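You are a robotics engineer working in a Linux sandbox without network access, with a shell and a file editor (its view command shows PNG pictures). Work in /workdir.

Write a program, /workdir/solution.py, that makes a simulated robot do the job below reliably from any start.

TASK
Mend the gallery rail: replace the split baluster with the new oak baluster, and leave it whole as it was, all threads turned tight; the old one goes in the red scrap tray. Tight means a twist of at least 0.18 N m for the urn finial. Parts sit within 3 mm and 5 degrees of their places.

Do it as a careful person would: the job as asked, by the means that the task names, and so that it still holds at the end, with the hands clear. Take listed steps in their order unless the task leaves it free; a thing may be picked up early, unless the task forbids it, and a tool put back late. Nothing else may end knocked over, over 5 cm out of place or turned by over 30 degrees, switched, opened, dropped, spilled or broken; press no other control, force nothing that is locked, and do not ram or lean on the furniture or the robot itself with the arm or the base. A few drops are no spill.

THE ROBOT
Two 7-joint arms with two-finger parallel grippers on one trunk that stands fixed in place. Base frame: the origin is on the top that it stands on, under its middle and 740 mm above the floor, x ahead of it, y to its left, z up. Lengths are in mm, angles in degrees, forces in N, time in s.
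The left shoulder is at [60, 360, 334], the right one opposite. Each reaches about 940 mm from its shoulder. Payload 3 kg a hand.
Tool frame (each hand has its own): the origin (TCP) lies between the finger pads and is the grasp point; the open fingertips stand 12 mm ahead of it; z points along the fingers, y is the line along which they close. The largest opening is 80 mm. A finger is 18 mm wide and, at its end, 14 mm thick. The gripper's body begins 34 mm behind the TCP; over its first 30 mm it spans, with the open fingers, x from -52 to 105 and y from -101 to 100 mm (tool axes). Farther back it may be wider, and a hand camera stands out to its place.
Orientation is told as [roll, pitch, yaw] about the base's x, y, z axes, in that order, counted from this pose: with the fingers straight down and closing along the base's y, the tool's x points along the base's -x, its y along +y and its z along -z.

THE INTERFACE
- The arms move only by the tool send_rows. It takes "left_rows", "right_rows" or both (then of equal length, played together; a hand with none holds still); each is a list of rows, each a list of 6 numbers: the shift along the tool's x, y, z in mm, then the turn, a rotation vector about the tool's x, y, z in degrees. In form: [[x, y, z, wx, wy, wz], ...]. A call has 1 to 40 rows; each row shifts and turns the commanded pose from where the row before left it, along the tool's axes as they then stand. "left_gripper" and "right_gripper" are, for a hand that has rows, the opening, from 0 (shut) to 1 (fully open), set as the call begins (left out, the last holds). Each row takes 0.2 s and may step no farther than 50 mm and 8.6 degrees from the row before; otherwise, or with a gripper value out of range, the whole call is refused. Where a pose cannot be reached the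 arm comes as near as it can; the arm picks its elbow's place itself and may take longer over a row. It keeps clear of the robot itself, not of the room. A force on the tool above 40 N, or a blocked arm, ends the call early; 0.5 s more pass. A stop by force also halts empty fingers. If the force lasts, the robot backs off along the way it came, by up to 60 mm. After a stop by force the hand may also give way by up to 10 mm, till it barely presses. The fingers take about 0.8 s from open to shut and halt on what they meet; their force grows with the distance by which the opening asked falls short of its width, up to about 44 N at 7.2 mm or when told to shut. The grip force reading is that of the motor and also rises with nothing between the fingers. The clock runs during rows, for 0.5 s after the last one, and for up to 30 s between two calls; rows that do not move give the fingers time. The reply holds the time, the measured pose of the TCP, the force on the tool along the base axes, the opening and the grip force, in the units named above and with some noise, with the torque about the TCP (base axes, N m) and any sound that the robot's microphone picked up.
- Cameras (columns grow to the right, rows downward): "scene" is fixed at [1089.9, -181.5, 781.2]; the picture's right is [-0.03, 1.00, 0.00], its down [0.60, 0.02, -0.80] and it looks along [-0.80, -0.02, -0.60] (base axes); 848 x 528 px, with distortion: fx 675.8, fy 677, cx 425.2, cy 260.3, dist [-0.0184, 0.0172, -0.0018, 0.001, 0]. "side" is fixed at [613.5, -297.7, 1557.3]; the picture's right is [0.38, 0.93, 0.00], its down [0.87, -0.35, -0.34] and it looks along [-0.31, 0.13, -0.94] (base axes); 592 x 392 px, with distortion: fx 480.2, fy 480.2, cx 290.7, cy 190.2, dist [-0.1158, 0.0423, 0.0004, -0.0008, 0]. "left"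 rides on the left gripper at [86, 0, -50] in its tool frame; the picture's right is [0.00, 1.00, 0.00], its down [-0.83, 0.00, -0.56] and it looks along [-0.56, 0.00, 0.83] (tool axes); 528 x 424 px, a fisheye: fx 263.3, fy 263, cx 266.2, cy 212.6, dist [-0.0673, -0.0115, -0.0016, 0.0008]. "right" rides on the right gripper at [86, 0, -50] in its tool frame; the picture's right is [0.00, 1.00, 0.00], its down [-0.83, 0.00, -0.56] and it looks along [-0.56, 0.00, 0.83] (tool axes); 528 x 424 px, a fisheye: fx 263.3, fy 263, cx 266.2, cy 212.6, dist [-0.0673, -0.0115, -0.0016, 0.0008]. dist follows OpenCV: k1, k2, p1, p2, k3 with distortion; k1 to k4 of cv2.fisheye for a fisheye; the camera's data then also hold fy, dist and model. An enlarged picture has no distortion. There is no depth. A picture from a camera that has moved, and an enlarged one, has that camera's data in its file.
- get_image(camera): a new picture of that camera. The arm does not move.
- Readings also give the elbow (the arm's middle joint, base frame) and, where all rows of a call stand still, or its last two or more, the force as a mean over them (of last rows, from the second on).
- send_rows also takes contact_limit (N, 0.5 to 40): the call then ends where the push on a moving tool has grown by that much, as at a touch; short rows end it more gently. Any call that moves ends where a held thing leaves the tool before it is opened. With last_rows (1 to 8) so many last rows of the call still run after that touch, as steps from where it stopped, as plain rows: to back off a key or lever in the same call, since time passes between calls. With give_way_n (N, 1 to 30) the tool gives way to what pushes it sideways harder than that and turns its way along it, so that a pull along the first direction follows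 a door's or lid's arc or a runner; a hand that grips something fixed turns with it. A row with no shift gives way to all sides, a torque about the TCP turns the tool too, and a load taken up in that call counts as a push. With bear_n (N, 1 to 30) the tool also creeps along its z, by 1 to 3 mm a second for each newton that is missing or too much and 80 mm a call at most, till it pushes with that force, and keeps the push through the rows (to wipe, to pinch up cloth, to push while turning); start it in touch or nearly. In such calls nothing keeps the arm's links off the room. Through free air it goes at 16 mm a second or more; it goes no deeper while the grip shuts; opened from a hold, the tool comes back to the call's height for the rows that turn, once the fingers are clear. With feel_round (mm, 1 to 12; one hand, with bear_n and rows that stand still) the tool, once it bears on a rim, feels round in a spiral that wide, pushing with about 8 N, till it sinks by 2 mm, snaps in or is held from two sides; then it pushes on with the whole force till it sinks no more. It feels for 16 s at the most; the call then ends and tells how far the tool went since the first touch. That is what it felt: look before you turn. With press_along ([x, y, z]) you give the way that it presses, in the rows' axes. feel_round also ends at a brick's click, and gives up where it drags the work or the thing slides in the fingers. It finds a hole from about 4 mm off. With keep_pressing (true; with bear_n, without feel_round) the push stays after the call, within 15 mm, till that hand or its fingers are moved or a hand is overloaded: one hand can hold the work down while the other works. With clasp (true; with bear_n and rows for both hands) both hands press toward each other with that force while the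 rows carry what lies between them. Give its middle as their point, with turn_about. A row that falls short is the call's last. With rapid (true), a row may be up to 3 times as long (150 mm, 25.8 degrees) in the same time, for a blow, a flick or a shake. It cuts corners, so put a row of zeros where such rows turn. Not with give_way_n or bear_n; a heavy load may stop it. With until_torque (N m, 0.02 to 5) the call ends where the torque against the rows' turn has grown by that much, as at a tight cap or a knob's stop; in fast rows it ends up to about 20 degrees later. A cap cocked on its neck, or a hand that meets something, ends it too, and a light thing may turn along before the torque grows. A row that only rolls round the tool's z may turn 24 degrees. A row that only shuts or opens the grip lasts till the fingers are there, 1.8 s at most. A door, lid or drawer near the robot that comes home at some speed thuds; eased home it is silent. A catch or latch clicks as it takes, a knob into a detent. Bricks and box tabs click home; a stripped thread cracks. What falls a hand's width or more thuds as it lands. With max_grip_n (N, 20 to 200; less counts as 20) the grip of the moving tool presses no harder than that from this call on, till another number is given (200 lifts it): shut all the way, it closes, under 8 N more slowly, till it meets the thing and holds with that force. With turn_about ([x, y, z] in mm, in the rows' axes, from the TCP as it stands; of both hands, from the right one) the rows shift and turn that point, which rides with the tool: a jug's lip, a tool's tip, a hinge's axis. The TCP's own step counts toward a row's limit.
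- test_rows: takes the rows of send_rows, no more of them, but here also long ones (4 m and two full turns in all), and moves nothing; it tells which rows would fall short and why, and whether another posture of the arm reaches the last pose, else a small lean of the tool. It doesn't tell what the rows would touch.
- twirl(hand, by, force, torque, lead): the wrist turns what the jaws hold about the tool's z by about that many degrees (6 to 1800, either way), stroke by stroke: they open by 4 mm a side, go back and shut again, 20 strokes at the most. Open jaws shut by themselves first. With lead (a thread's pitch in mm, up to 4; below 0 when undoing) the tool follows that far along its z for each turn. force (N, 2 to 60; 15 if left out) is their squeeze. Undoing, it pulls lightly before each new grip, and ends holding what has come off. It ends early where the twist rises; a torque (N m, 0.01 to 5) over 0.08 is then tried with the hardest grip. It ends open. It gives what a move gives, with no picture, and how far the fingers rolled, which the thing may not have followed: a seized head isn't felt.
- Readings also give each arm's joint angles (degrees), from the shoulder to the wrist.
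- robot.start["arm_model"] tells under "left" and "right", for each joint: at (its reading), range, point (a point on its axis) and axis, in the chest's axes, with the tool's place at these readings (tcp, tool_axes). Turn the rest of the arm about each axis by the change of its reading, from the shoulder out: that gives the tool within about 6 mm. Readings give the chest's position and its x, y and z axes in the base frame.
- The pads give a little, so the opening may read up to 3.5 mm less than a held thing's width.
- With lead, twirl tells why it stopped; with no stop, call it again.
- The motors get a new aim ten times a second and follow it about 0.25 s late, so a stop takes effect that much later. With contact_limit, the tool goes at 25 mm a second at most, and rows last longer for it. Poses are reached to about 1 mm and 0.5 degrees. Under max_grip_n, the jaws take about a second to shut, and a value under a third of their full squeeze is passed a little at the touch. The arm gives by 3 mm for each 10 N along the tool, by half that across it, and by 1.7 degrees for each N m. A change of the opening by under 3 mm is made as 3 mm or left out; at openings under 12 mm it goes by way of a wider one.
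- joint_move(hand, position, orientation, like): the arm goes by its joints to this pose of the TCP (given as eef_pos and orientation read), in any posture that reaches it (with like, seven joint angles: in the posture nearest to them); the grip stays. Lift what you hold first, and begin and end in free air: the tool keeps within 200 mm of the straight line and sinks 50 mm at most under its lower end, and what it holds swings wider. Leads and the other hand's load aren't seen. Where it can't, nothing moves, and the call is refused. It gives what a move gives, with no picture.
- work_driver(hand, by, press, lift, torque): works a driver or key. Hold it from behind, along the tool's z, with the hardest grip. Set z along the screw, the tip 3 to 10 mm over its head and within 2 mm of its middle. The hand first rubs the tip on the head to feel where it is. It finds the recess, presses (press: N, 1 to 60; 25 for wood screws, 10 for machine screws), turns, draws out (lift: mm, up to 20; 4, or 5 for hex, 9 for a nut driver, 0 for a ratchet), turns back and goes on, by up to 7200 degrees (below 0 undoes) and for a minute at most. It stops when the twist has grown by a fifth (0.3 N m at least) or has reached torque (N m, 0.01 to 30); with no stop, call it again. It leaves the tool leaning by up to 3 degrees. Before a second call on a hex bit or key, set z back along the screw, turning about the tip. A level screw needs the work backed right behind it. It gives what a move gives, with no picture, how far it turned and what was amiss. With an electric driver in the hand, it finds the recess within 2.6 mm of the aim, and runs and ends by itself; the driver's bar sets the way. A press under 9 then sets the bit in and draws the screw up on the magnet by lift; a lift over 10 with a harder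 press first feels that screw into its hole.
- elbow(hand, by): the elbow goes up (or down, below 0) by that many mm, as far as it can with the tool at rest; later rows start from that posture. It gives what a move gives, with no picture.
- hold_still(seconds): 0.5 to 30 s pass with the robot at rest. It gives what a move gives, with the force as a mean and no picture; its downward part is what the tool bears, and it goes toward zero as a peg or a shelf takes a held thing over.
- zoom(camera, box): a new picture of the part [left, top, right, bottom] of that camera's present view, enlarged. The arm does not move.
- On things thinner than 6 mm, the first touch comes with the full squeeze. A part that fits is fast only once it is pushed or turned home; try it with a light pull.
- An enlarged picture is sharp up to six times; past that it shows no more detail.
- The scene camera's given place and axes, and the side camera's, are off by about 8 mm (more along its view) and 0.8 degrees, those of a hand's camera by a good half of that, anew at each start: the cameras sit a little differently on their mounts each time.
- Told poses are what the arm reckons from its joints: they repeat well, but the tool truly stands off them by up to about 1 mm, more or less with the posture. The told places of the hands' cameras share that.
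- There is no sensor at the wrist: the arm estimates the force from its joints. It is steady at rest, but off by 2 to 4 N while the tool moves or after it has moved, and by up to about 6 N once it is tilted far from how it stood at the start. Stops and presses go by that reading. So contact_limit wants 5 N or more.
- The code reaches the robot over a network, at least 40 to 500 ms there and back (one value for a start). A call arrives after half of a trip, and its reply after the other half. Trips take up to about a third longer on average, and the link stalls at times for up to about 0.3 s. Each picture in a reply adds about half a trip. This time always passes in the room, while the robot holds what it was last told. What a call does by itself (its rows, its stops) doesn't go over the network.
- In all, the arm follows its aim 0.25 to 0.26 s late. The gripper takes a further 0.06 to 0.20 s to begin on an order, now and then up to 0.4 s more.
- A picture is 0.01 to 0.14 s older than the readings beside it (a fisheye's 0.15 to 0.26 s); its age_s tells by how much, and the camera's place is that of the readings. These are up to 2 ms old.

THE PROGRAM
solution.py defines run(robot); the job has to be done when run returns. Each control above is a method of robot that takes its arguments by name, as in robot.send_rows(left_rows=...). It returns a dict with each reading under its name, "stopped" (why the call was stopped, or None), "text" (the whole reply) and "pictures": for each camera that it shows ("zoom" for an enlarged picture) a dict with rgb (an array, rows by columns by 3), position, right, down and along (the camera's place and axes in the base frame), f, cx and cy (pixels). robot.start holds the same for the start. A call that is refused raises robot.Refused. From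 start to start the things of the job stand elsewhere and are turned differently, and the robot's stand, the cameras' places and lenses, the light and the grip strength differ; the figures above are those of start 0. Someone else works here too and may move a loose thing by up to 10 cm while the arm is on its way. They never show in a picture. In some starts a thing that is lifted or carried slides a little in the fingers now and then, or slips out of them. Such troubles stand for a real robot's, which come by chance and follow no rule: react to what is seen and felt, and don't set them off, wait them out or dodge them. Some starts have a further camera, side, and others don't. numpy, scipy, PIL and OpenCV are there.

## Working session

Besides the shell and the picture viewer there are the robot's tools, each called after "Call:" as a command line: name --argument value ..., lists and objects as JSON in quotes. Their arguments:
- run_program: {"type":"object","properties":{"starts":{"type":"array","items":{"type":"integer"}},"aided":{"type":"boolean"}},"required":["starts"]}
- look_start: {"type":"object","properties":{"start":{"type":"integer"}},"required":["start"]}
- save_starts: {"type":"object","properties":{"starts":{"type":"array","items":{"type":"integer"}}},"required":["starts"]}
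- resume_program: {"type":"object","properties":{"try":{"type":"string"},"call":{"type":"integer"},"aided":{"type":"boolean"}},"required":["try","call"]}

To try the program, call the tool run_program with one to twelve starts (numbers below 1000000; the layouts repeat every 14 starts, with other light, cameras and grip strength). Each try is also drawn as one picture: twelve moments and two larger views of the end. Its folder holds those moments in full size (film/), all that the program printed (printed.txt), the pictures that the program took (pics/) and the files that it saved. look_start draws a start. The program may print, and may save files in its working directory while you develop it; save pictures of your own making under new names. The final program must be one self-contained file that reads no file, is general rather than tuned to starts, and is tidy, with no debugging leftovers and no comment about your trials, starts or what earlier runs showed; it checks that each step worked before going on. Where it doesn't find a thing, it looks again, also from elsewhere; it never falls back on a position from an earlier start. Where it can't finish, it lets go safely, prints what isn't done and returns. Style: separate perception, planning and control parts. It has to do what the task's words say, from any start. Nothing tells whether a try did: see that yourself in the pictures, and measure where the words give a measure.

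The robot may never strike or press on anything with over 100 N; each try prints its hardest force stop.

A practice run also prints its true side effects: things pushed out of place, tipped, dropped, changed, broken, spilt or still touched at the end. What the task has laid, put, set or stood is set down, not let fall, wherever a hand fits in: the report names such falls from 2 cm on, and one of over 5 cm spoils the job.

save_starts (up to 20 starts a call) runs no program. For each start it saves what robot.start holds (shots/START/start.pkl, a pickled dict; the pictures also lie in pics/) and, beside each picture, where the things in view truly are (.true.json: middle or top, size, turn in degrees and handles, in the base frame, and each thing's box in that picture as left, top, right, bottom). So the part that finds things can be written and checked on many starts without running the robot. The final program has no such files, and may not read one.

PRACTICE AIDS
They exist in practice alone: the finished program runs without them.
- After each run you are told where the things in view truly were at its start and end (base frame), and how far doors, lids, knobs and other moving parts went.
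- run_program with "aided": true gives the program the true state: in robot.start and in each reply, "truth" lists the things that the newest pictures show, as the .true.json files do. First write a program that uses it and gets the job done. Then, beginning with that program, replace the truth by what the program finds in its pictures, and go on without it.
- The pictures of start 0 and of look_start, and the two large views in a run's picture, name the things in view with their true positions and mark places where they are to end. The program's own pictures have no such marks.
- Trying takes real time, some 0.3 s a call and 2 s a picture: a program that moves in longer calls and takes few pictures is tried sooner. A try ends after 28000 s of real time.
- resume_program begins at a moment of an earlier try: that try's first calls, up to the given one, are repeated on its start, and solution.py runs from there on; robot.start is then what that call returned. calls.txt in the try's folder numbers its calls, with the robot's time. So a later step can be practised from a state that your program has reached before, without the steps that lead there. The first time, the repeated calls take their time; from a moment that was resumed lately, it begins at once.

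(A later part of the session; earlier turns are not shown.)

```bash
cd /workdir; cat src/30_arm.py src/35_plan.py
```

```text
# =============================================================================
# Planning: the robot's shape and free ways for it
# =============================================================================

FULL_OPENING = 80.0
HAND_BODY = Boxes.spanning((-22, 22, -101, 101, -60, -34), (-32, 32, -101, 101, -112, -60),
                           (-52, -20, -20, 20, -80, -40), (66, 106, -20, 20, -76, -36),
                           (30, 80, -8, 8, -108, -58))
MAST = (np.array([[-15 - 0.2 * (z - 100), 0, z] for z in range(100, 900, 30)]
                 + [[x, 0, 75] for x in (-70, -25, 15, 45)] + [[0, 0, 15], [-130, 0, 930]], float),
        np.array([29.0] * 27 + [36] * 4 + [55, 140]))
FIXED_SPHERES = 4     # an arm's first spheres never move
TRUNK_SPHERES = 12    # foot, shoulder and upper arm, which its own wrist can meet
WRIST_SPHERES = 21    # the spheres from here on belong to the wrist


def hand_boxes(opening):
    y = opening / 2
    fingers = [(-9.5, 9.5, side * (y + inner), side * (y + outer), z0, z1)
               for side in (-1, 1)
               for inner, outer, z0, z1 in ((0, 15, -6, 12.5), (3, 26, -34, -6))]
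    return HAND_BODY + Boxes.spanning(*fingers)


class Arm:
    """Kinematics and collision spheres of one arm, for many postures at once.

    refused: postures to which the robot would not go; trails: roundabout ways that were found lately
    """

    def __init__(self, name, model, chest):
        self.name = name
        self.home = np.array(model["at"])
        self.low, self.high = np.array(model["range"]).T
        self.points = apply(chest, model["point"])
        self.axes = unit(np.array(model["axis"]) @ chest[:3, :3].T)
        self.cross = np.array([np.cross(np.eye(3), axis) for axis in self.axes])
        self.tool = chest @ pose(model["tcp"], Rotation.from_matrix(np.transpose(model["tool_axes"])).as_matrix())
        self.foot = self.points[0] * [1, 1, 0]
        self.mirror = -np.sign(self.foot[1])
        self.q = self.home.copy()
        self.refused = np.zeros((0, 7))
        self.trails = deque(maxlen=8)

    def chain(self, q):
        """Points and axes of the joints, and the tool's pose."""
        angle = np.radians(np.atleast_2d(q) - self.home)[..., None, None]
        R, t = np.tile(np.eye(3), (len(angle), 1, 1)), 0.0
        points, axes = [], []
        for i, K in enumerate(self.cross):
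            points.append(R @ self.points[i] + t)
            axes.append(R @ self.axes[i])
            R = R @ (np.eye(3) + np.sin(angle[:, i]) * K + (1 - np.cos(angle[:, i])) * (K @ K))
            t = points[-1] - R @ self.points[i]
        T = np.tile(np.eye(4), (len(angle), 1, 1))
        T[:, :3, :3], T[:, :3, 3] = R, t
        return np.stack(points, 1), np.stack(axes, 1), T @ self.tool

    def tool_at(self, q):
        return self.chain(q)[2]

    def slack(self, q):
        """How far the joints are from their ends."""
        return np.minimum(q - self.low, self.high - q).min(-1)

    def may_reach(self, poses):
        """A quick test by the distance from the shoulder to the point above the hand."""
        span = np.linalg.norm([apply(T, -Z * 207) - self.points[1] for T in poses], axis=1)
        return span.min() > 170 and span.max() < 800

    def solve(self, T, seeds, rounds=40):
        """Postures for the tool pose T, each by least motion from its seed, and which of them reach it."""
        q = np.array(seeds, float, ndmin=2)
        for _ in range(rounds):
            points, axes, tool = self.chain(q)
            spin = Rotation.from_matrix(T[:3, :3] @ tool[:, :3, :3].transpose(0, 2, 1)).as_rotvec()
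            error = np.c_[(T[:3, 3] - tool[:, :3, 3]) / 300, spin]
            size = np.linalg.norm(error, axis=1)
            if size.max() < 1e-4:
                break
            J = np.concatenate([np.cross(axes, tool[:, None, :3, 3] - points) / 300, axes], 2)
            H = J.transpose(0, 2, 1) @ J + (1e-5 + 0.05 * size ** 2)[:, None, None] * np.eye(6)
            q = np.clip(q + np.degrees(J @ np.linalg.solve(H, error[..., None]))[..., 0], self.low, self.high)
        return q, size < 1e-3

    def spheres(self, q):
        """Centres and radii of spheres that cover the links, and the tool's pose."""
        points, axes, tool = self.chain(q)
        S, E, W = points[:, 1], points[:, 3], points[:, 4]
        a2, a4, a6 = (self.mirror * axes[:, i] for i in (1, 3, 5))
        upper = unit(points[:, 2] - S)
        fore = axes[:, 4] * np.sign((axes[:, 4] * (W - E)).sum(1))[:, None]
        tcp, z = tool[:, :3, 3], tool[:, :3, 2]
        cover = [(S - Z * 305 - X * 75, 85), (S - Z * 305, 88), (S - Z * 230, 65), (S - Z * 170, 58),
                 (S - Z * 115 - a2 * 15, 58), (S - Z * 60 - a2 * 40, 58), (S - a2 * 72, 58), (S, 60),
                 (S + a2 * 72, 58), (S + upper * 60 + a2 * 40, 58), (S + upper * 115 + a2 * 15, 58),
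                 (S + upper * 170, 58), (S + upper * 225, 58), ((S + upper * 225 + E) / 2 - a4 * 25, 58),
                 (E - a4 * 52, 57), (E, 57), (E + a4 * 52, 57), ((E + W - fore * 300) / 2 + a4 * 20, 58),
                 (W - fore * 285, 58), (W - fore * 230, 58), (W - fore * 175 + a6 * 45, 45),
                 (W - fore * 130 + a6 * 75, 36), (W - fore * 85 + a6 * 85, 36), (W - fore * 40 + a6 * 80, 42),
                 (W + a6 * 75, 50), (W + a6 * 15, 52), ((W + tcp - z * 207) / 2, 52)]
        cover += [(tcp - z * back, 48) for back in (270, 240, 205, 170, 135)]
        return np.stack([c for c, _ in cover], 1), np.array([r for _, r in cover], float), tool

    def hull(self, q):
        """Spheres round the whole arm and its hand in one posture."""
        centres, radii, tool = self.spheres(q)
        hand = [(0, y, -72) for y in (-75, -25, 25, 75)] + [(80, 0, -60), (0, -35, -10), (0, 35, -10)]
        return np.r_[centres[0], apply(tool[0], hand)], np.r_[radii, [56] * 4, [38] * 3]

    def rest_posture(self, towards):
        """Hand high, the shoulder square to a point and the upper arm leaning away from it."""
        bearing = np.clip(heading(towards - self.foot), -125, 125)
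        return np.array([bearing * self.axes[0, 2], -28, 0, 62, 0, 110, -45.0])


Reach = namedtuple("Reach", "postures score")
LINK_MARGIN = 14.0
TRAVEL_MARGIN = 25.0
JOINT_MARGIN = 2.5


class Planner:
    """Finds postures and ways that keep clear of the robot and of what stands on the table."""

    def __init__(self, arms, scene):
        self.arms, self.scene = arms, scene
        self.random = np.random.default_rng(0)

    def other(self, arm):
        return next(a for a in self.arms.values() if a is not arm)

    def rest_posture(self, arm):
        return arm.rest_posture(self.scene.nearest_work(arm.foot))

    def hand_gap(self, poses, boxes, skip=()):
        """Free room between boxes that ride on the tool and the things on the table."""
        return boxes.gap(np.asarray(poses), self.scene.obstacles(skip))

    def gaps(self, arm, q, boxes, skip=(), other_rests=False):
        """Free room round the links, and round the hand, in each posture. It counts less near a refused one."""
        centres, radii, tool = arm.spheres(q)
        other = self.other(arm)
        fixed, fixed_radii = (np.concatenate(pair) for pair in zip(
            MAST, other.hull(self.rest_posture(other) if other_rests else other.q)))
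        moving, r = centres[:, FIXED_SPHERES:], radii[FIXED_SPHERES:]
        trunk, trunk_radii = centres[:, :TRUNK_SPHERES], radii[:TRUNK_SPHERES]
        wrist, wrist_radii = centres[:, WRIST_SPHERES:], radii[WRIST_SPHERES:]
        square = (moving ** 2).sum(-1)[..., None] + (fixed ** 2).sum(-1) - 2 * moving @ fixed.T
        link = np.minimum.reduce([
            (np.sqrt(np.maximum(square, 0)) - r[:, None] - fixed_radii).min((1, 2)),
            (np.linalg.norm(wrist[:, :, None] - trunk[:, None], axis=-1)
             - wrist_radii[:, None] - trunk_radii).min((1, 2)),
            (wrist[..., 2] - wrist_radii).min(1)])
        if len(arm.refused):
            alike = np.abs((tool[:, None] - arm.tool_at(arm.refused)) * [80, 80, 80, 1]).max((2, 3)) < 25
            link -= 7 * (alike.sum(1) + (np.abs(np.atleast_2d(q)[:, None] - arm.refused)[..., :6].max(2) < 10).sum(1))
        solids = self.scene.obstacles(skip)
        if len(solids.half):
            link = np.minimum(link, (solids.distance(wrist[:, 2:]) - wrist_radii[2:, None]).min((1, 2)))
        near = np.concatenate([centres[:, :WRIST_SPHERES], np.broadcast_to(fixed, (len(tool),) + fixed.shape)], 1)
        near = (near - tool[:, None, :3, 3]) @ tool[:, :3, :3]
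        room = boxes.distance(near) - np.r_[radii[:WRIST_SPHERES], fixed_radii][:, None]
        return np.minimum(link, room.min((1, 2))), boxes.gap(tool, solids)

    def reaches(self, arm, path, opening, skip=(), margin=4.0, near=None, load=Boxes(), loaded_from=0, spare=0.0):
        """Runs of postures along a path that the tool follows on straight lines, the best first.

        The load is in the hand from that pose of the path on. The links keep that much spare room.
        """
        boxes = hand_boxes(opening)
        if boxes.lowest(np.array(path)).min() < 0.5 or not arm.may_reach(path):
            return []
        legs = [[path[0]]] + [interpolate(a, b, 45, 15) for a, b in zip(path, path[1:])]
        steps, marks = np.concatenate(legs), np.cumsum([len(leg) for leg in legs]) - 1
        hand_room = self.hand_gap(steps, boxes, skip).min()
        if hand_room < margin or self.scene.within_room(steps[:, :3, 3]).min() < 0:
            return []
        near = arm.q if near is None else near
        track = self.tracks(arm, steps, near)
        if not len(track):
            return []
        room = self.least_room(arm, track, boxes, skip)
        if len(load.half):
            room = np.minimum(room, self.least_room(arm, track[:, marks[loaded_from]:], load, skip))
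        elbow = arm.chain(track[:, -1])[0][:, 3, 2]
        score = (np.interp(room, [LINK_MARGIN, 26, 45], [-2, -0.4, 0]) + np.minimum(arm.slack(track).min(1), 15) / 15
                 + min(hand_room, 20) / 20 + np.minimum(elbow, 600) / 200 - np.abs(track[:, 0] - near).mean(1) / 150 - 5)
        return [Reach(track[i, marks], score[i]) for i in np.argsort(-score)
                if room[i] >= max(margin, LINK_MARGIN + spare) and elbow[i] > 400 + 2 * spare]

    def tracks(self, arm, steps, near):
        """Runs of postures that follow the steps by least motion, each from another start."""
        seeds = self.random.uniform([-60, -70, -90, 60, -120, 0, -200], [60, 70, 90, 170, 120, 150, 110], (60, 7))
        seeds[:, 0] += heading(steps[0][:3, 3] - arm.foot) * arm.axes[0, 2]
        q, reached = arm.solve(steps[0], np.r_[[near], np.clip(seeds, arm.low, arm.high)], 25)
        track = q[reached][:, None]
        for T in steps[1:]:
            if len(track):
                q, reached = arm.solve(T, track[:, -1], 8)
                reached &= np.abs(q - track[:, -1]).max(1) < 30
                track = np.concatenate([track, q[:, None]], 1)[reached]
        return track[(arm.slack(track) > JOINT_MARGIN).all(1)]

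    def least_room(self, arm, tracks, boxes, skip):
        return self.gaps(arm, tracks.reshape(-1, 7), boxes, skip, True)[0].reshape(len(tracks), -1).min(1)

    def roll_ranges(self, arm, postures, opening, skip):
        """How far the tool can roll, backwards and forwards, from each of several postures at one pose."""
        T, boxes, ends = arm.tool_at(postures[0])[0], hand_boxes(opening), np.zeros((len(postures), 2))
        for side, step in enumerate((-6, 6)):
            q, index, roll = np.array(postures), np.arange(len(postures)), 0
            while len(q) and abs(roll) < 150:
                roll += step
                q, reached = arm.solve(T @ turn(Z, roll), q, 6)
                link, hand = self.gaps(arm, q, boxes, skip, True)
                going = reached & (arm.slack(q) > 2 * JOINT_MARGIN) & (link > LINK_MARGIN) & (hand > 4)
                q, index = q[going], index[going]
                ends[index, side] = roll
        return ends

    def route(self, arm, start, goal, opening, load=Boxes(), skip=(), other_rests=False, attempts=2500):
        """Postures between which the arm can move straight by its joints, the last being the goal.

        A load stays low, over the table and about as upright as at the ends.
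        """
        boxes = hand_boxes(opening) + load

        def measures(q):
            link, hand = self.gaps(arm, q, boxes, skip, other_rests)
            points, _, tool = arm.chain(q)
            rows = [link, hand, boxes.lowest(tool), points[:, 3, 2], self.scene.within_room(tool[:, :3, 3])]
            if len(load.half):
                rows += [self.scene.table.depth(tool[:, :3, 3]), -tool[:, 2, 2] * 100, -tool[:, 2, 3]]
            return np.transpose(rows)

        ends = measures(np.array([start, goal])).min(0)
        wanted = np.array([TRAVEL_MARGIN, TRAVEL_MARGIN, 70, 450, 0, 40, 85, -380][:len(ends)])
        least = np.minimum(wanted, ends - np.array([1, 1, 5, 30, 20, 10, 12, 40][:len(ends)]))

        def free(a, b, ease=0):
            count = int(np.abs(b - a).max() / 2) + 2
            return (measures(np.linspace(a, b, count)) >= least - ease).all()

        if free(start, goal):
            return [goal]
        known = ([start, *trail[::sense], goal] for trail in reversed(arm.trails) for sense in (1, -1))
        way = (next((way for way in known if all(free(a, b, 5) for a, b in zip(way, way[1:]))), None)
               or self.search(arm, start, goal, free, len(load.half) > 0, attempts))
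        for _ in range(40):
            i, j = np.sort(self.random.choice(len(way) - 1, 2, replace=len(way) < 3))
            a, b = (way[k] + self.random.uniform() * (way[k + 1] - way[k]) for k in (i, j))
            if i < j and free(a, b):
                way = way[:i + 1] + [a, b] + way[j + 1:]
        short = [way[0]]
        while len(way) > 1:
            way = way[next((j for j in range(len(way) - 1, 1, -1) if free(way[0], way[j])), 1):]
            short.append(way[0])
        arm.trails.append(short)
        return short[1:]

    def carrying(self, arm, q, like):
        """A posture near q that holds a load low, and tilted as in the posture like."""
        T, model = arm.tool_at([q, like])
        axes = rotation(Z * (heading(T[:3, 1]) - heading(model[:3, 1]))) @ model[:3, :3]
        return arm.solve(pose((*T[:2, 3], self.random.uniform(150, 350)), axes), q, 10)[0][0]

    def search(self, arm, start, goal, free, loaded, attempts):
        """Grows a tree of free moves from each end until the two meet."""
        trees = [([start], [None]), ([goal], [None])]

        def grow(tree, target):
            nodes, parents = tree
            index = int(np.argmin(np.linalg.norm(np.array(nodes) - target, axis=1)))
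            for _ in range(8):
                gap = np.linalg.norm(target - nodes[index])
                step = nodes[index] + (target - nodes[index]) * min(1, 20 / max(gap, 1e-9))
                if not free(nodes[index], step):
                    break
                nodes.append(step)
                parents.append(index)
                index = len(nodes) - 1
                if gap <= 20:
                    return index, True
            return index, False

        def branch(tree, index):
            return [] if index is None else branch(tree, tree[1][index]) + [tree[0][index]]

        for attempt in range(attempts):
            this, that = trees[attempt % 2], trees[1 - attempt % 2]
            middle = start + (goal - start) * self.random.uniform()
            target = np.clip(middle + self.random.normal(0, 15 + attempt / 25, 7), arm.low + 2, arm.high - 2)
            if loaded:
                target = self.carrying(arm, target, (start, goal)[attempt % 2])
            tip, _ = grow(this, target)
            joint, met = grow(that, this[0][tip])
            if met:
                way = branch(this, tip) + branch(that, joint)[-2::-1]
                return way[::-1] if attempt % 2 else way
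        raise NoWay("no free way for the arm")


# =============================================================================
# Planning: views, grasps and places to park
# =============================================================================

APPROACH = 45.0         # the last straight stretch to a grasp
CARRY_HEIGHT = 80.0     # above all that lies loose
FINIAL_GRIP = 30.0
FINGER_ROOM = 42.0
HAND_ROOM = {"top rail": 120, "sub rail": 120, "baluster": 160, "tray": 160}   # from the middle, for a tall neighbour
LEAST_STROKE, LONGEST_STROKE = 24, 150


def viewing_pose(target, bearing, distance, lean=0.0):
    """A tool pose whose camera looks down at the target along a bearing, leaning further from the vertical by lean."""
    T = tool_down((0, 0, 0), bearing) @ turn(Y, -lean)
    sight = rotation(Y * -25) @ Z
    return shifted(T, target - apply(T, CAMERA_ON_TOOL[:3, 3] + sight * distance))


def backed(T, distance):
    return T @ pose(-Z * distance)


def raised(T, height):
    return shifted(T, Z * height)


def all_round(T, step):
    return [turn(Z, angle) @ T for angle in range(0, 360, step)]


def leaning_grasp(height, lean, short=0.0, camera_to_foot=True):
    """On an upright part's axis at that height, the fingers leaning from it and stopping short of it."""
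    return backed(pose(Z * height, rotation(Y * -lean)) @ turn(X, 180) @ turn(Z, 180 * camera_to_foot), short)


# grasps: tool poses in the part's axes, for taking it off the frame and putting it on;
# spare_grasps: further ones, for moving it about on the table; symmetry: the turn about its z that leaves it the same;
# width: what the fingers hold; play: how much wider they open; look: where the tool stands to see it, from the grasp;
# pins: its points that have to meet the frame; entry: how high over its seat they meet it
Handling = namedtuple("Handling", "grasps spare_grasps symmetry width play look pins entry")
RAIL_GRASPS = all_round(tool_down(Z * 15.5, 0) @ turn(Y, 12), 180)
RAIL_LOOK, RAIL_PINS = pose((70, 0, -150)), [X * x for x in STUDS]
SPARE_RAIL_GRASPS = [T for lean in (-20, 25, 40) for T in all_round(tool_down(Z * 16, 0) @ turn(Y, lean), 180)]
END_TO_END = [leaning_grasp(28, 90, 4) @ turn(Z, side) @ turn(Y, lean) for side in (-90, 90) for lean in (0, 25, 45)]
HANDLING = {
    "finial": Handling(all_round(tool_down(Z * FINIAL_GRIP, 0), 30),
                       [T for lean, side in ((36, True), (62, False)) for T in all_round(leaning_grasp(30, lean, 7, side), 45)]
                       + [leaning_grasp(30, lean, 7, side) for lean, side in (
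                           (65, True), (90, True), (90, False), (115, False), (135, False))] + END_TO_END,
                       30, 34, 22, pose(-Z * 70), [Z * 0], STUD_TOP - FINIAL_SEAT),
    "top rail": Handling(RAIL_GRASPS, SPARE_RAIL_GRASPS,
                         180, 51, 23, RAIL_LOOK, RAIL_PINS, STUD_TOP - TOP_RAIL_SEAT),
    "sub rail": Handling(RAIL_GRASPS + all_round(tool_down(Z * 14, 0), 180), SPARE_RAIL_GRASPS,
                         180, 40, 24, RAIL_LOOK, RAIL_PINS, STUD_TOP - POST_TOP),
    "baluster": Handling([T for lean in (55, 48) for T in all_round(leaning_grasp(123, lean, 8), 90)],
                         [T for height in (123, 20) for lean, side in ((55, True), (90, True), (90, False), (125, False))
                          for T in all_round(leaning_grasp(height, lean, 7, side), 90)],
                         90, 22, 9, pose(-Z * 90), [Z * 0], BASE_TOP - BALUSTER_SEAT),
}


def handling(part):
    return HANDLING[part.kind.name]


def width_held(part, grasp):
    end_to_end = abs(grasp[2, 1]) > 0.7
    return 2 * part.kind.boxes.half[0, 2] if end_to_end else handling(part).width


def opening_for(part, grasp):
    return width_held(part, grasp) + handling(part).play


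def is_rail(part):
    return part.kind is TOP_RAIL_KIND or part.kind is SUB_RAIL_KIND


def turns_of(part, T, least_step=0):
    """The poses that look the same as T."""
    return [T @ spin for spin in all_round(pose(), max(handling(part).symmetry, least_step))]


def way_in(part, T):
    """From where the part is looked at to its grasp T."""
    return [T @ handling(part).look, backed(T, APPROACH), T]


def way_out(part, T, on_frame):
    """From the grasp T into free air."""
    if not on_frame:
        return [raised(T, CARRY_HEIGHT)]
    if part.kind is BALUSTER_KIND:
        return [raised(T, 26), shifted(T, Z * 62 - unit(T[:3, 2] * [1, 1, 0]) * 70)]
    return [raised(T, handling(part).entry + 30)]


def parking_gap(part, other):
    """Room to leave between two parts on the table, so that the fingers get at either."""
    return 60 if any(thing.kind is BALUSTER_KIND for thing in (part, other)) else FINGER_ROOM


Goal = namedtuple("Goal", "places merit")   # the places of a goal differ only in how the part is turned
Access = namedtuple("Access", "place postures score rolls")
Transfer = namedtuple("Transfer", "arm grasp pick drop")


class Dispatcher:
    """Chooses the arm, the grasp and the goal for moving a part."""

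    def __init__(self, planner):
        self.planner, self.scene = planner, planner.scene

    def seat(self, part):
        """A rail goes back the way round that it was, if it can."""
        return [Goal([Place(T, self.scene.frame)], -5.0 * (is_rail(part) and T[0, 0] < 0))
                for T in turns_of(part, part.seat)]

    def scrap_places(self):
        return [Goal([Place(T, self.scene.tray) for T in turns_of(self.scene.split, spot @ resting.pose)], merit)
                for y, yaw, merit in ((0, 0, 0), (15, 0, -0.5), (-15, 0, -0.5), (0, 18, -1), (0, -18, -1))
                for spot in [flat_pose(0, y, TRAY_FLOOR, yaw)] for resting in BALUSTER_KIND.restings]

    def parking(self, part):
        """Places where a part can wait. The best for the sub rail is on the top rail."""
        scene, below = self.scene, self.scene.top_rail
        room = np.minimum(room_inside(scene.table.bare) - 12, scene.table.inside - 22)
        for other in scene.standing([part]):
            if other.base is not scene.frame:
                room = np.minimum(room, scene.footprint([other]) - parking_gap(part, other))
                if part.kind is FINIAL_KIND:
                    room = np.minimum(room, np.linalg.norm(GRID - other.middle, axis=-1) - HAND_ROOM.get(other.kind.name, 0))
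        goals = []
        for rank, (size, restings) in enumerate(resting_sizes(part.kind).items()):
            goals += [Goal([Place(T) for resting in restings for T in turns_of(part, spot @ resting, 60)], merit - 10 * rank)
                      for spot, merit in self.spots(room, *size[:2], part.middle)]
        if part is scene.sub_rail and below.base is None and not below.lost and np.allclose(below.pose[2], [0, 0, 1, 0], atol=1):
            goals.append(Goal([Place(T, below) for T in turns_of(part, pose(Z * (FINIAL_SEAT - TOP_RAIL_SEAT)))], 8))
        return goals

    def spots(self, room, length, width, origin, count=30):
        """Different flat poses at which a rectangle has room, each with its merit, the best first."""
        centres = GRID[::2, ::2][room[::2, ::2] > width / 2]
        yaws = np.arange(0, 180, 5 if length > width else 180)
        points = np.array(list(product(np.linspace(-length, length, 13) / 2, (-width / 2, 0, width / 2), [0])))
        spare = np.transpose([on_grid(room, centres[:, None] + apply(turn(Z, yaw), points)).min(1) for yaw in yaws])
        merit = (np.minimum(spare, 50) / 50 + np.minimum(self.scene.table.depth(centres), 200)[:, None] / 200
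                 + (np.minimum(centres[:, 0], 200) / 200 - np.linalg.norm((centres - origin)[:, :2], axis=1) / 400)[:, None])
        merit[spare < 0] = -np.inf
        found = []
        while len(found) < count and np.isfinite(merit).any():
            i, j = np.unravel_index(np.argmax(merit), merit.shape)
            found.append((flat_pose(*centres[i], yaws[j]), merit[i, j]))
            alike = np.abs((yaws - yaws[j] + 90) % 180 - 90) < 20
            merit[np.ix_(np.linalg.norm(centres - centres[i], axis=1) < 55, alike)] = -np.inf
        return found

    def parking_with_room_left(self, part):
        """The same, but for a finial first the places that keep room for the rails."""
        scene, roomy = self.scene, []
        if part.kind is FINIAL_KIND and scene.top_rail.base is scene.frame:
            with suppress(Trouble):
                stand_in = Part(scene.top_rail.name, TOP_RAIL_KIND)
                stand_in.put(self.transfer(scene.top_rail, self.parking(scene.top_rail)).drop.place.pose)
                scene.parts.append(stand_in)
                roomy = self.parking(part)
                scene.parts.pop()
        return [Goal(places, merit + 5) for places, merit in roomy] + self.parking(part)

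    def stopovers(self, part, goals):
        """Parking places for a part that cannot go to its goal at once, first those from where it can."""
        onward = [(arm, grasp) for arm in self.planner.arms.values() for grasp in handling(part).grasps
                  if self.drops(arm, part, grasp, goals, None, 1)]
        found = []
        for places, merit in self.parking(part):
            usable = len(found) < 8 and [place for place in places
                                         if any(self.access(arm, part, place, grasp) for arm, grasp in onward)]
            found += [Goal(usable, merit + 20)] if usable else []
        return found + [Goal(places, merit + self.planner.random.uniform(0, 3)) for places, merit in self.parking(part)]

    def access(self, arm, part, place, grasp, near=None):
        """How the arm gets to a part at a place and away with it, or None.

        A parking place has to leave some room to spare, and a thread room to roll.
        """
        T, on_frame = place.pose @ grasp, place.base is self.scene.frame
        skip, opening = [part] + self.scene.lying_on(part), opening_for(part, grasp)
        reaches = self.planner.reaches(arm, way_in(part, T) + way_out(part, T, on_frame), opening, skip, 2.5, near,
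                                       part.kind.boxes.at(inverse(grasp)), 2, 10 * (place is not part and not place.base))
        found = [Access(place, postures, score, (0, 0)) for postures, score in reaches]
        if found and on_frame and part.kind is FINIAL_KIND:
            found = found[::len(found) // 12 + 1]
            ranges = self.planner.roll_ranges(arm, [access.postures[2] for access in found], opening, skip)
            found = [access._replace(score=access.score + 1.5 * np.log(min(np.ptp(rolls), LONGEST_STROKE) / 60), rolls=rolls)
                     for access, rolls in zip(found, ranges) if np.ptp(rolls) >= LEAST_STROKE and rolls[1] >= LEAST_STROKE / 2]
        return max(found, key=lambda access: access.score, default=None)

    def picks(self, part, grasps):
        """Arms and grasps that get at a part where it is, the best first."""
        found = [(arm, grasp, self.access(arm, part, part, grasp)) for arm in self.planner.arms.values() for grasp in grasps]
        return sorted((pick for pick in found if pick[2]), key=lambda pick: -pick[2].score)

    def drops(self, arm, part, grasp, goals, near, enough=5):
        """Ways to bring a part that is held by this grasp to one of the goals, the best first.

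        A rail is awkward to swing round, so that counts against a place.
        """
        found = []
        for places, merit in sorted(goals, key=lambda goal: -goal.merit):
            ways = []
            for access in filter(None, (self.access(arm, part, place, grasp, near) for place in places)):
                swing = is_rail(part) * angle_between(access.place.pose[:3, 0], part.pose[:3, 0])
                ways.append(access._replace(score=access.score + merit - swing / 60))
            found += sorted(ways, key=lambda access: -access.score)[:1]
            if len(found) == enough:
                break
        return sorted(found, key=lambda access: -access.score)

    def transfer(self, part, goals):
        """The best way to take a part up and to bring it to one of the goals."""
        grasps, options = handling(part).grasps, []
        if self.scene.frame not in [part.base] + [goal.places[0].base for goal in goals]:
            grasps = grasps + handling(part).spare_grasps
        for arm, grasp, pick in self.picks(part, grasps):
            if part.kind is not FINIAL_KIND or sum(option.arm is arm for option in options) < 4:
                options += [Transfer(arm, grasp, pick, drop)
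                            for drop in self.drops(arm, part, grasp, goals, pick.postures[-1])]
        options.sort(key=lambda option: -option.pick.score - option.drop.score)
        for attempts, option in product((400, 2000), options[:8]):
            with suppress(NoWay):
                self.planner.route(option.arm, option.pick.postures[-1], option.drop.postures[-1],
                                   width_held(part, option.grasp), part.kind.boxes.at(inverse(option.grasp)),
                                   [part] + self.scene.lying_on(part), True, attempts)
                return option
        raise Trouble(f"no way to move the {part.name}")
```

```bash
cd /workdir; cat dev/sl.sh; cat dev/wrap.py | head -120; cat dev/st.py; cat dev/ed.py; cat dev/x9.py; cat dev/build.sh
```

```text
#!/bin/bash
# short log: sl.sh run start [maxwidth]
grep -vE " zoom |get_image|>> head pan, ?tilt: [^|]*$" /workdir/runs/$(printf %03d $((10#$1)))_start$2/log.txt | sed -E 's/head pan, ?tilt: [^|]*\| //; s/ rows=/ /; s/send_rows/S/; s/joint_move/J/; s/ lead=\S* force=\S*//; s/, /,/g; s/\.0([],])/\1/g; s/ sd=.*//; s/ +/ /g; s/contact_limit/cl/; s/ t=[0-9.]+//; s/; the commanded pose.*//; s/the force on the tool changed by as much as was asked/touch/' | cut -c1-${3:-200}


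# ---------------- dev wrapper ----------------
import time as _time, pickle as _pickle, os as _os, sys as _sys
np.set_printoptions(suppress=True,linewidth=220,precision=2)
_T0=_time.time()
_LOG=open('log.txt','w',buffering=1)
_print=print
def log(*a): _print(*a,file=_LOG)
class Spy:
    def __init__(s,r,n=0): s.r=r; s.start=r.start; s.Refused=r.Refused; s.n=n; s.truth={}; s.last=r.start
    def __getattr__(s,name):
        f=getattr(s.r,name)
        def g(**kw):
            t=_time.time(); s.n+=1
            try: r=f(**kw)
            except s.Refused as e: log(f'#{s.n}',name,'REFUSED',e,kw); raise
            h=kw.get('hand') or kw.get('camera') or ('left' if 'left_rows' in kw else 'right')
            k={a.replace(h+'_',''):(b if 'rows' not in a else f'{len(b)}:{np.sum(b,0).round(1).tolist()}') for a,b in kw.items() if a not in('hand','camera','position','orientation','like')}
            o=f"#{s.n} {_time.time()-_T0:.0f}s {name} {h[0]} {' '.join(f'{a}={b}' for a,b in k.items())}"
            if h+'_eef_pos' in r:
                s.last=r
                o+=f" t={r['time_s']} p={r[h+'_eef_pos']} o={r[h+'_orientation']} F={r[h+'_contact_force']} M={r[h+'_moment']} w={r[h+'_gripper_width']}/{r[h+'_grip_force']}".replace(', ',',')
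                if 'like' in kw: o+=f" q={np.round(r[h+'_joint angles']).astype(int).tolist()} dq={np.abs(np.array(r[h+'_joint angles'])-kw['like']).max():.0f}".replace(', ',',')
                extra=[l for l in r['text'].split('\n') if not l.startswith(('left_','right_','time_s','chest')) and 'joints allow' not in l]
                if extra: o+='\n     >> '+' | '.join(extra)
            log(o)
            if 'truth' in r and name in('get_image','zoom'):
                new=[f"{t['name'][:9]}{[int(v) for v in t['centre']]}/{t['yaw']:.0f}/{t['tilt']:.0f}".replace(' ','') for t in r['truth'] if 'centre' in t and 'yaw' in t]
                ch=[x for x in new if x not in s.truth]
                for x in new: s.truth[x]=1
                if ch: log('     TRUTH',' '.join(ch))
            return r
        return g
_fit_pose=fit_pose
_FITS=[0]
def overlay(view,shape,others=Shape()):
    im=(255*(view.rgb/255.)**.7).astype('u1')
    e=view.visible_edges(shape,others,600)
    for u,v in view.project(e[:,0])[0]: cv2.circle(im,(int(round(u*16)),int(round(v*16))),8,(0,255,0),-1,cv2.LINE_AA,4)
    return cv2.copyMakeBorder(im,0,max(0,528-im.shape[0]),0,0,cv2.BORDER_CONSTANT)[:528]
def fit_pose(views,shape,guess,spread,others=Shape(),pivot=None):
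    f=_fit_pose(views,shape,guess,spread,others,pivot); _FITS[0]+=1
    pv=guess if pivot is None else pivot
    log(f"   fit{_FITS[0]} {_sys._getframe(1).f_code.co_name} d={untwist(inverse(pv)@f.pose@inverse(guess)@pv)} at={f.pose[:3,3]} yaw={heading(f.pose[:3,0]):.2f} m={f.match:.2f} n={f.count} sd={np.sqrt(np.diag(np.linalg.inv(f.information+np.diag(np.array(spread,float)**-2))))}")
    if views: cv2.imwrite(f'fit{_FITS[0]:03d}.jpg',np.hstack([overlay(v,shape.at(f.pose),others) for v in views[:4]])[...,::-1])
    return f
_solve_mount=solve_mount
def solve_mount(s):
    r=_solve_mount(s); log('   MOUNT',untwist(inverse(CAMERA_ON_TOOL)@r[0]),'frame',untwist(r[1])); return r
_Trouble_init=Trouble.__init__
def _ti(s,*a): _Trouble_init(s,*a); log('   TROUBLE',*a)
Trouble.__init__=_ti
def _link(job): return job.body.hands['left'].link
def save(job,name):
    link=_link(job); spy=link.robot; link.robot=None
    for v in job.scout.views+[h.first_view for h in job.body.hands.values()]: v.__dict__.pop('logarithm',None); v.__dict__.pop('tints',None)
    keep=job.scout.views
    if name!='explored': job.scout.views=[]
    class P(_pickle.Pickler):
        def persistent_id(s,o):
            if isinstance(o,type) and globals().get(o.__name__) is o and o.__name__ not in('Rotation',): return o.__name__
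            if isinstance(o,Kind): return next(k for k,v in globals().items() if v is o and k.endswith('_KIND'))
    link.readings.pop('pictures',None)
    with open(f'state_{spy.n:04d}_{name}.pkl','wb') as f: P(f).dump(job)
    job.scout.views=keep
    link.robot=spy; log('=== SAVED',spy.n,name)
def load(robot,pattern):
    import glob
    path=glob.glob(pattern)[0]
    class U(_pickle.Unpickler):
        def persistent_load(s,k): return globals()[k]
    job=U(open(path,'rb')).load(); _link(job).robot=Spy(robot,int(_os.path.basename(path).split('_')[1]))
    return job
def print(*a): _print(*a); log('###',f'{_time.time()-_T0:.0f}s cpu={_time.process_time():.0f}',*a)
_next_step=Job.next_step
def _ns(job):
    step=_next_step(job)
    if job.scene.split is not None:
        save(job,'explored' if not getattr(job,'_ex',0) else (step[0] if step else 'done').replace(' ','-')); job._ex=1
    return step
Job.next_step=_ns
_transfer=Dispatcher.transfer
def _tr(s,part,goals):
    t0=_time.process_time(); t=_transfer(s,part,goals); P=t.drop.place.pose
    log(f'   PLAN {part.name} {t.arm.name} scores {t.pick.score:.1f} {t.drop.score:.1f} to {apply(P,part.kind.boxes.centre.mean(0))} yaw {heading(level_with(part,P)[:3,0]):.0f} cpu {_time.process_time()-t0:.0f}'); return t
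Dispatcher.transfer=_tr
_mh=Scout.measure_held
def _m(s,hand,part):
    o=part.offset; _mh(s,hand,part); g=min(handling(part).grasps,key=lambda g:np.abs(untwist(part.offset@g)).sum())
    log('   HELD',part.name,'change',untwist(part.offset@inverse(o)),'vs nominal',untwist(part.offset@g),'at',part.pose[:3,3])
Scout.measure_held=_m
_taped=Scout.taped
def _tp(s,part,views):
    r=_taped(s,part,views); log('   TAPE',round(r,2)); return r
Scout.taped=_tp
from lib import *
import os
class U(pickle.Unpickler):
    def persistent_load(s,k): return globals()[k]
def state(run,start,pat='*explored*'):
    return U(open(sorted(glob.glob(f'/workdir/runs/{run:03d}_start{start}/state_{pat}'))[-1],'rb')).load()
def draw(scene,extra=(),arms=()):
    t=scene.table; im=np.zeros(t.bare.shape+(3,),'u1'); im[t.inside>0]=(90,90,90); im[t.bare]=(60,140,140)
    im=cv2.resize(im,None,fx=2,fy=2,interpolation=cv2.INTER_NEAREST)
    def box(b,col):
        for c,a,h in zip(b.centre,b.axes,b.half):
            k=c+(h*CORNERS)@a.T; cv2.polylines(im,[cv2.convexHull(((k-GRID[0,0])[:,1::-1]/CELL*2).astype(np.int32))],True,col,1)
    box(scene.clutter,(255,0,255)); box(scene.boxes(),(255,255,0))
    for b in extra: box(b,(255,128,0))
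    for y in (-360,0,360): cv2.circle(im,(int((y+800)/CELL*2),int((500+(60 if y else 0))/CELL*2)),int((88 if y else 55)/CELL*2),(255,255,255),1)
    return im

def dump(job,path):
    class P(pickle.Pickler):
        def persistent_id(s,o):
            if isinstance(o,type) and globals().get(o.__name__) is o and o.__name__ not in('Rotation',): return o.__name__
            if isinstance(o,Kind): return next(k for k,v in globals().items() if v is o and k.endswith('_KIND'))
    P(open(path,'wb')).dump(job)
def undump(path): return U(open(path,'rb')).load()
def why(P,arm,part,place,grasp):
    sc=P.scene; T,on=place.pose@grasp,place.base is sc.frame; skip=[part]+sc.lying_on(part); path=way_in(part,T)+way_out(part,T,on)
    boxes=hand_boxes(opening_for(part,grasp))
    if boxes.lowest(np.array(path)).min()<.5: return 'low'
    if not arm.may_reach(path): return 'far'
    legs=[[path[0]]]+[interpolate(a,b,45,15) for a,b in zip(path,path[1:])]; steps=np.concatenate(legs); marks=np.cumsum([len(l) for l in legs])-1
    h=P.hand_gap(steps,boxes,skip)
    if h.min()<2.5: return f'hand {h.min():.0f}@{h.argmin()}/{len(h)}'
    tr=P.tracks(arm,steps,arm.q)
    if not len(tr): return 'notrack '+str([len(P.tracks(arm,[p],arm.q)) for p in path])
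    g=P.gaps(arm,tr.reshape(-1,7),boxes,skip,True)[0].reshape(len(tr),-1); b=g.min(1).argmax()
    ld=P.least_room(arm,tr[:,marks[2]:],part.kind.boxes.at(inverse(grasp)),skip)
    return f'n={len(tr)} room {g[b,marks].round()} load {ld.max():.0f} elbow {arm.chain(tr[:,-1])[0][b,3,2]:.0f} q={tr[b,marks[2]].round()}'

def upgrade(job):
    sc=job.scene; views=job.scout.views
    for h in job.body.hands.values(): h.mount.cast=0.0
    sc.table=Table([a.foot for a in job.body.planner.arms.values()])
    views[0].mount.cast=colour_cast(views[4:]); sc.table.map(views); sc.mark_clutter()
def pairs(P,arm,q,opening,n=4):
    c,r,tool=arm.spheres(q); c=c[0]; tool=tool[0]; o=P.other(arm); oc,orr=o.hull(o.q); out=[]
    for nm,(fc,fr) in (('mast',MAST),('other',(oc,orr))):
        d=np.linalg.norm(c[:,None]-fc,axis=-1)-r[:,None]-fr; d[:FIXED_SPHERES]=999; i,j=np.unravel_index(d.argmin(),d.shape); out.append((d.min(),f'link{i}-{nm}{j}'))
        d=hand_boxes(opening).distance(apply(inverse(tool),fc))-fr[:,None]; j,i=np.unravel_index(d.argmin(),d.shape); out.append((d.min(),f'hand{i}-{nm}{j}'))
    d=hand_boxes(opening).distance(apply(inverse(tool),c[:WRIST_SPHERES]))-r[:WRIST_SPHERES,None]; j,i=np.unravel_index(d.argmin(),d.shape); out.append((d.min(),f'hand{i}-own{j}'))
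    d=np.linalg.norm(c[WRIST_SPHERES:,None]-c[:TRUNK_SPHERES],axis=-1)-r[WRIST_SPHERES:,None]-r[:TRUNK_SPHERES]; i,j=np.unravel_index(d.argmin(),d.shape); out.append((d.min(),f'link{i+WRIST_SPHERES}-own{j}'))
    return [f'{b}:{a:.0f}' for a,b in sorted(out)[:n]]
def sub(f,a,b,n=1):
    f='/workdir/src/'+f if not f.startswith('/') else f
    s=open(f).read(); assert s.count(a)>=1,(f,a); open(f,'w').write(s.replace(a,b) if n==0 else s.replace(a,b,n))
def between(f,a,b,new):
    f='/workdir/src/'+f if not f.startswith('/') else f
    s=open(f).read(); i=s.index(a); j=s.index(b,i) if b else len(s); open(f,'w').write(s[:i]+new+s[j:])
def run(robot):
    global MOST_SETBACKS
    MOST_SETBACKS=8
    job=Job(Spy(robot)); job.work(); job.finish()
#!/bin/bash
# build.sh            -> final file ; build.sh dev/x.py -> dev build with wrapper and experiment
cd /workdir
if [ -z "$1" ]; then cat src/*.py > solution.py; else cat src/*.py dev/wrap.py "$1" > solution.py; fi
python3 -c "import ast;ast.parse(open('/workdir/solution.py').read())" && wc -l solution.py
```

```bash
cd /workdir; grep -n "twirl\|Step\|Setback" runs/026_start17/log.txt | cut -c1-220 | head -150
```

```text
1:### 0s cpu=1 Step: find the parts
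119:### 98s cpu=22 Step: take off the finial
317:### 371s cpu=44 Step: take off the finial
465:### 612s cpu=83 Step: take off the top rail
515:### 650s cpu=92 Step: take off the sub rail
574:### 726s cpu=113 Step: scrap the split baluster
646:### 761s cpu=120 Step: fit the new baluster
719:### 797s cpu=126 Step: fit the sub rail
804:### 841s cpu=131 Step: fit the top rail
881:### 877s cpu=137 Step: fit the finial
940:#685 909s twirl l by=36.0 lead=1.0 force=40 torque=0.3 t=980.7 p=[172.7,-276.8,217.1] o=[0.0,0.2,-124.7] F=[-2.3,-1.1,0.0] M=[0.04,-0.19,-0.05] w=33.8/30.4
945:### 910s cpu=148 Setback: the finial does not come tight
951:### 912s cpu=148 Step: take off the finial
1150:### 1089s cpu=167 Step: fit the finial
1199:#902 1124s twirl l by=36.0 lead=1.0 force=40 torque=0.3 t=1304.9 p=[172.3,-276.6,217.5] o=[-0.1,-0.1,-125.0] F=[-2.2,-1.2,-0.6] M=[0.08,-0.19,0.05] w=34.2/29.8
1204:### 1125s cpu=176 Setback: the finial does not come tight
1210:### 1127s cpu=176 Step: take off the finial
1412:### 1283s cpu=194 Step: fit the finial
1465:#1126 1311s twirl l by=36.0 lead=1.0 force=40 torque=0.3 t=1633.3 p=[172.1,-277.3,218.0] o=[-0.3,-0.1,-125.0] F=[-1.3,-3.0,-0.6] M=[0.39,-0.08,0.02] w=34.2/30.1
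1470:### 1312s cpu=203 Setback: the finial does not come tight
1476:### 1314s cpu=203 Step: take off the finial
1665:### 1490s cpu=221 Setback: the left hand was stopped: stopped in row 3 (left hand): the held thing left the tool; the commanded pose is now the measured one
1671:### 1492s cpu=221 Step: take off the finial
1681:### 1517s cpu=241 Setback: the gallery base is not where it was
1683:### 1517s cpu=241 Step: find the gallery base
1717:### 1533s cpu=247 Step: take off the finial
1831:### 1681s cpu=274 Step: fit the finial
1879:#1460 1730s twirl l by=90.0 lead=1.0 force=40 torque=0.3 t=2227.7 p=[187.2,-257.0,217.5] o=[-0.5,-0.1,-130.3] F=[-1.2,-0.4,-0.8] M=[0.05,-0.09,0.11] w=52.1/0.0
1883:#1463 1739s twirl l by=90.0 lead=1.0 force=40 torque=0.3 t=2244.3 p=[187.6,-256.9,217.1] o=[0.0,-0.1,-130.8] F=[-2.0,-0.4,0.1] M=[-0.04,-0.09,-0.15] w=52.1/0.1
1887:#1466 1750s twirl l by=90.0 lead=1.0 force=40 torque=0.3 t=2261.0 p=[187.6,-256.8,216.6] o=[-0.4,0.0,-130.8] F=[-0.5,-1.2,-0.2] M=[0.08,0.05,-0.02] w=52.1/0.0
1891:#1469 1761s twirl l by=90.0 lead=1.0 force=40 torque=0.3 t=2277.8 p=[187.3,-257.1,216.9] o=[0.1,-0.3,-130.9] F=[-1.1,1.3,-1.3] M=[-0.14,-0.01,0.04] w=52.1/0.2
1895:#1472 1772s twirl l by=90.0 lead=1.0 force=40 torque=0.3 t=2294.5 p=[187.2,-257.3,216.0] o=[-0.3,0.0,-131.0] F=[0.1,-0.3,-0.5] M=[0.02,0.02,-0.14] w=52.1/0.0
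1899:#1475 1782s twirl l by=90.0 lead=1.0 force=40 torque=0.3 t=2311.0 p=[186.9,-257.4,215.8] o=[-0.1,-0.2,-130.3] F=[-1.5,-1.4,-0.1] M=[0.16,0.03,-0.05] w=52.1/0.0
1903:#1478 1792s twirl l by=90.0 lead=1.0 force=40 torque=0.3 t=2327.5 p=[187.4,-256.8,214.7] o=[0.2,-0.2,-130.5] F=[-2.0,-1.2,-0.5] M=[-0.01,-0.32,0.02] w=52.1/0.0
1907:#1481 1802s twirl l by=90.0 lead=1.0 force=40 torque=0.3 t=2344.3 p=[186.9,-257.8,215.7] o=[-0.4,0.1,-130.6] F=[-0.9,-1.1,-0.6] M=[0.14,0.03,-0.03] w=52.1/0.0
1911:#1484 1811s twirl l by=90.0 lead=1.0 force=40 torque=0.3 t=2361.0 p=[187.3,-257.2,214.9] o=[0.1,-0.1,-130.9] F=[-0.6,-1.2,0.4] M=[0.08,0.06,-0.03] w=52.1/0.0
1915:#1487 1820s twirl l by=90.0 lead=1.0 force=40 torque=0.3 t=2377.8 p=[187.0,-257.3,214.9] o=[0.0,-0.1,-130.5] F=[0.1,-1.2,-1.3] M=[0.25,0.19,-0.07] w=52.1/0.0
1919:#1490 1830s twirl l by=90.0 lead=1.0 force=40 torque=0.3 t=2394.6 p=[187.4,-257.1,214.1] o=[0.4,-0.1,-130.7] F=[-2.2,-2.1,-0.7] M=[0.15,-0.11,-0.01] w=52.1/0.0
1923:#1493 1839s twirl l by=90.0 lead=1.0 force=40 torque=0.3 t=2411.3 p=[187.4,-257.3,214.1] o=[0.0,-0.3,-130.7] F=[0.0,-0.6,-0.3] M=[0.02,0.21,0.04] w=52.1/0.0
1927:#1496 1848s twirl l by=90.0 lead=1.0 force=40 torque=0.3 t=2428.1 p=[187.3,-257.2,213.7] o=[0.2,-0.1,-130.6] F=[-1.4,-0.4,-1.9] M=[0.07,-0.07,-0.06] w=52.1/0.2
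1931:#1499 1859s twirl l by=90.0 lead=1.0 force=40 torque=0.3 t=2445.0 p=[187.2,-257.4,214.2] o=[0.3,0.0,-130.6] F=[0.6,-0.1,-0.3] M=[-0.01,0.08,0.07] w=52.1/0.0
1935:#1502 1865s twirl l by=90.0 lead=1.0 force=40 torque=0.3 t=2454.5 p=[186.7,-256.6,214.1] o=[0.2,0.1,179.5] F=[-0.3,-0.8,-3.0] M=[0.06,0.11,-0.03] w=52.4/0.0
1939:#1505 1875s twirl l by=90.0 lead=1.0 force=40 torque=0.3 t=2471.7 p=[188.0,-256.5,213.4] o=[0.2,0.4,-130.8] F=[-1.3,-1.1,-2.1] M=[0.04,-0.12,0.0] w=52.1/0.1
1943:#1508 1885s twirl l by=90.0 lead=1.0 force=40 torque=0.3 t=2488.5 p=[188.0,-257.0,212.8] o=[-0.5,-0.1,-131.0] F=[-1.7,-1.9,-0.6] M=[0.24,-0.13,-0.01] w=52.4/0.0
1947:#1511 1896s twirl l by=90.0 lead=1.0 force=40 torque=0.3 t=2505.3 p=[187.6,-256.6,213.4] o=[-0.2,-0.1,-130.6] F=[-1.8,-1.5,-0.3] M=[0.24,-0.11,0.07] w=52.1/0.0
1951:#1514 1907s twirl l by=90.0 lead=1.0 force=40 torque=0.3 t=2522.0 p=[187.8,-256.6,212.2] o=[-0.1,-0.1,-130.9] F=[-0.5,-0.9,-1.7] M=[-0.02,0.0,-0.12] w=52.1/0.1
1955:#1517 1918s twirl l by=90.0 lead=1.0 force=40 torque=0.3 t=2538.8 p=[187.6,-256.9,213.5] o=[-0.2,0.1,-130.5] F=[-2.0,0.9,-0.8] M=[0.05,-0.15,0.03] w=53.2/0.0
1959:#1520 1929s twirl l by=90.0 lead=1.0 force=40 torque=0.3 t=2555.2 p=[187.8,-256.6,211.9] o=[-0.1,-0.2,-130.6] F=[-1.2,-0.4,-2.5] M=[-0.01,-0.07,0.0] w=52.1/0.1
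1963:#1523 1941s twirl l by=90.0 lead=1.0 force=40 torque=0.3 t=2572.3 p=[186.7,-257.4,212.2] o=[-0.2,0.2,-131.0] F=[-1.3,-0.4,-0.6] M=[-0.01,-0.07,0.04] w=52.1/0.0
1967:#1526 1952s twirl l by=90.0 lead=1.0 force=40 torque=0.3 t=2589.0 p=[187.2,-256.8,211.1] o=[-0.2,-0.3,-130.8] F=[-2.3,-0.4,-0.2] M=[-0.08,-0.23,0.07] w=52.1/0.1
1971:#1529 1966s twirl l by=90.0 lead=1.0 force=40 torque=0.3 t=2613.4 p=[187.4,-256.7,211.9] o=[0.2,-0.3,-118.8] F=[-1.5,-1.9,-0.8] M=[0.11,0.08,-0.09] w=52.1/0.0
1991:### 1975s cpu=289 Step: fit the finial
2050:#1587 2022s twirl r by=150.0 lead=1.0 force=40 torque=0.3 t=2693.1 p=[155.6,77.8,217.7] o=[0.1,0.0,110.5] F=[-1.5,-0.1,2.1] M=[0.1,-0.19,0.02] w=52.1/0.0
2054:#1590 2027s twirl r by=150.0 lead=1.0 force=40 torque=0.3 t=2704.3 p=[154.2,78.0,217.9] o=[-0.2,0.0,110.3] F=[-2.0,-0.2,-2.0] M=[-0.01,-0.41,0.05] w=52.1/0.1
2058:#1593 2032s twirl r by=150.0 lead=1.0 force=40 torque=0.3 t=2715.7 p=[154.1,77.9,217.1] o=[0.0,-0.2,110.4] F=[-1.8,-0.6,0.5] M=[-0.05,-0.34,-0.07] w=52.1/0.0
2062:#1596 2037s twirl r by=150.0 lead=1.0 force=40 torque=0.3 t=2726.8 p=[154.4,77.5,216.6] o=[0.0,-0.1,110.2] F=[-0.9,0.4,-0.5] M=[-0.09,-0.24,-0.07] w=52.1/0.1
2066:#1599 2042s twirl r by=150.0 lead=1.0 force=40 torque=0.3 t=2738.0 p=[154.4,77.5,216.4] o=[-0.1,-0.1,110.3] F=[-0.7,-2.0,-0.4] M=[0.18,-0.37,0.02] w=51.7/0.1
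2070:#1602 2047s twirl r by=150.0 lead=1.0 force=40 torque=0.3 t=2749.2 p=[154.9,78.1,216.2] o=[0.2,0.2,110.2] F=[-1.2,0.0,-0.8] M=[-0.01,-0.28,0.07] w=52.1/0.0
2074:#1605 2052s twirl r by=150.0 lead=1.0 force=40 torque=0.3 t=2760.3 p=[154.6,77.2,215.5] o=[-0.1,-0.1,109.9] F=[-1.4,-1.1,0.2] M=[0.07,-0.3,-0.12] w=52.1/0.0
2078:#1608 2058s twirl r by=150.0 lead=1.0 force=40 torque=0.3 t=2771.7 p=[155.0,77.3,216.2] o=[-0.1,-0.2,110.3] F=[-2.6,-0.4,-0.3] M=[0.09,-0.28,0.06] w=51.7/0.0
2082:#1611 2064s twirl r by=150.0 lead=1.0 force=40 torque=0.3 t=2783.0 p=[154.5,77.1,215.3] o=[0.1,0.1,110.3] F=[-1.9,0.0,-1.0] M=[-0.04,-0.45,-0.05] w=52.4/0.1
2086:#1614 2069s twirl r by=150.0 lead=1.0 force=40 torque=0.3 t=2794.1 p=[154.4,77.3,213.8] o=[0.1,0.0,110.4] F=[-2.6,-1.3,-0.1] M=[0.17,-0.58,0.02] w=52.1/0.1
2090:#1617 2076s twirl r by=150.0 lead=1.0 force=40 torque=0.3 t=2805.3 p=[154.6,76.9,213.6] o=[0.1,0.3,110.3] F=[-0.7,-1.0,-0.4] M=[0.05,-0.08,0.2] w=52.1/0.1
2094:#1620 2081s twirl r by=150.0 lead=1.0 force=40 torque=0.3 t=2816.4 p=[154.4,76.7,213.3] o=[-0.2,-0.3,109.9] F=[-0.1,-1.1,-0.6] M=[0.15,-0.16,0.03] w=52.1/0.0
2098:#1623 2087s twirl r by=150.0 lead=1.0 force=40 torque=0.3 t=2827.6 p=[154.3,76.9,212.9] o=[0.1,0.0,110.4] F=[-1.1,-2.0,0.3] M=[0.28,-0.21,0.03] w=52.1/0.1
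2102:#1626 2093s twirl r by=150.0 lead=1.0 force=40 torque=0.3 t=2838.7 p=[154.6,76.8,212.5] o=[0.1,-0.1,110.6] F=[-1.7,-0.4,1.3] M=[0.04,-0.43,-0.15] w=51.7/0.1
2106:#1629 2100s twirl r by=150.0 lead=1.0 force=40 torque=0.3 t=2856.0 p=[154.2,76.4,211.7] o=[0.1,-0.1,-115.5] F=[-0.5,-1.1,0.1] M=[0.16,-0.16,0.05] w=52.8/0.1
2150:### 2121s cpu=304 Step: check the result
```

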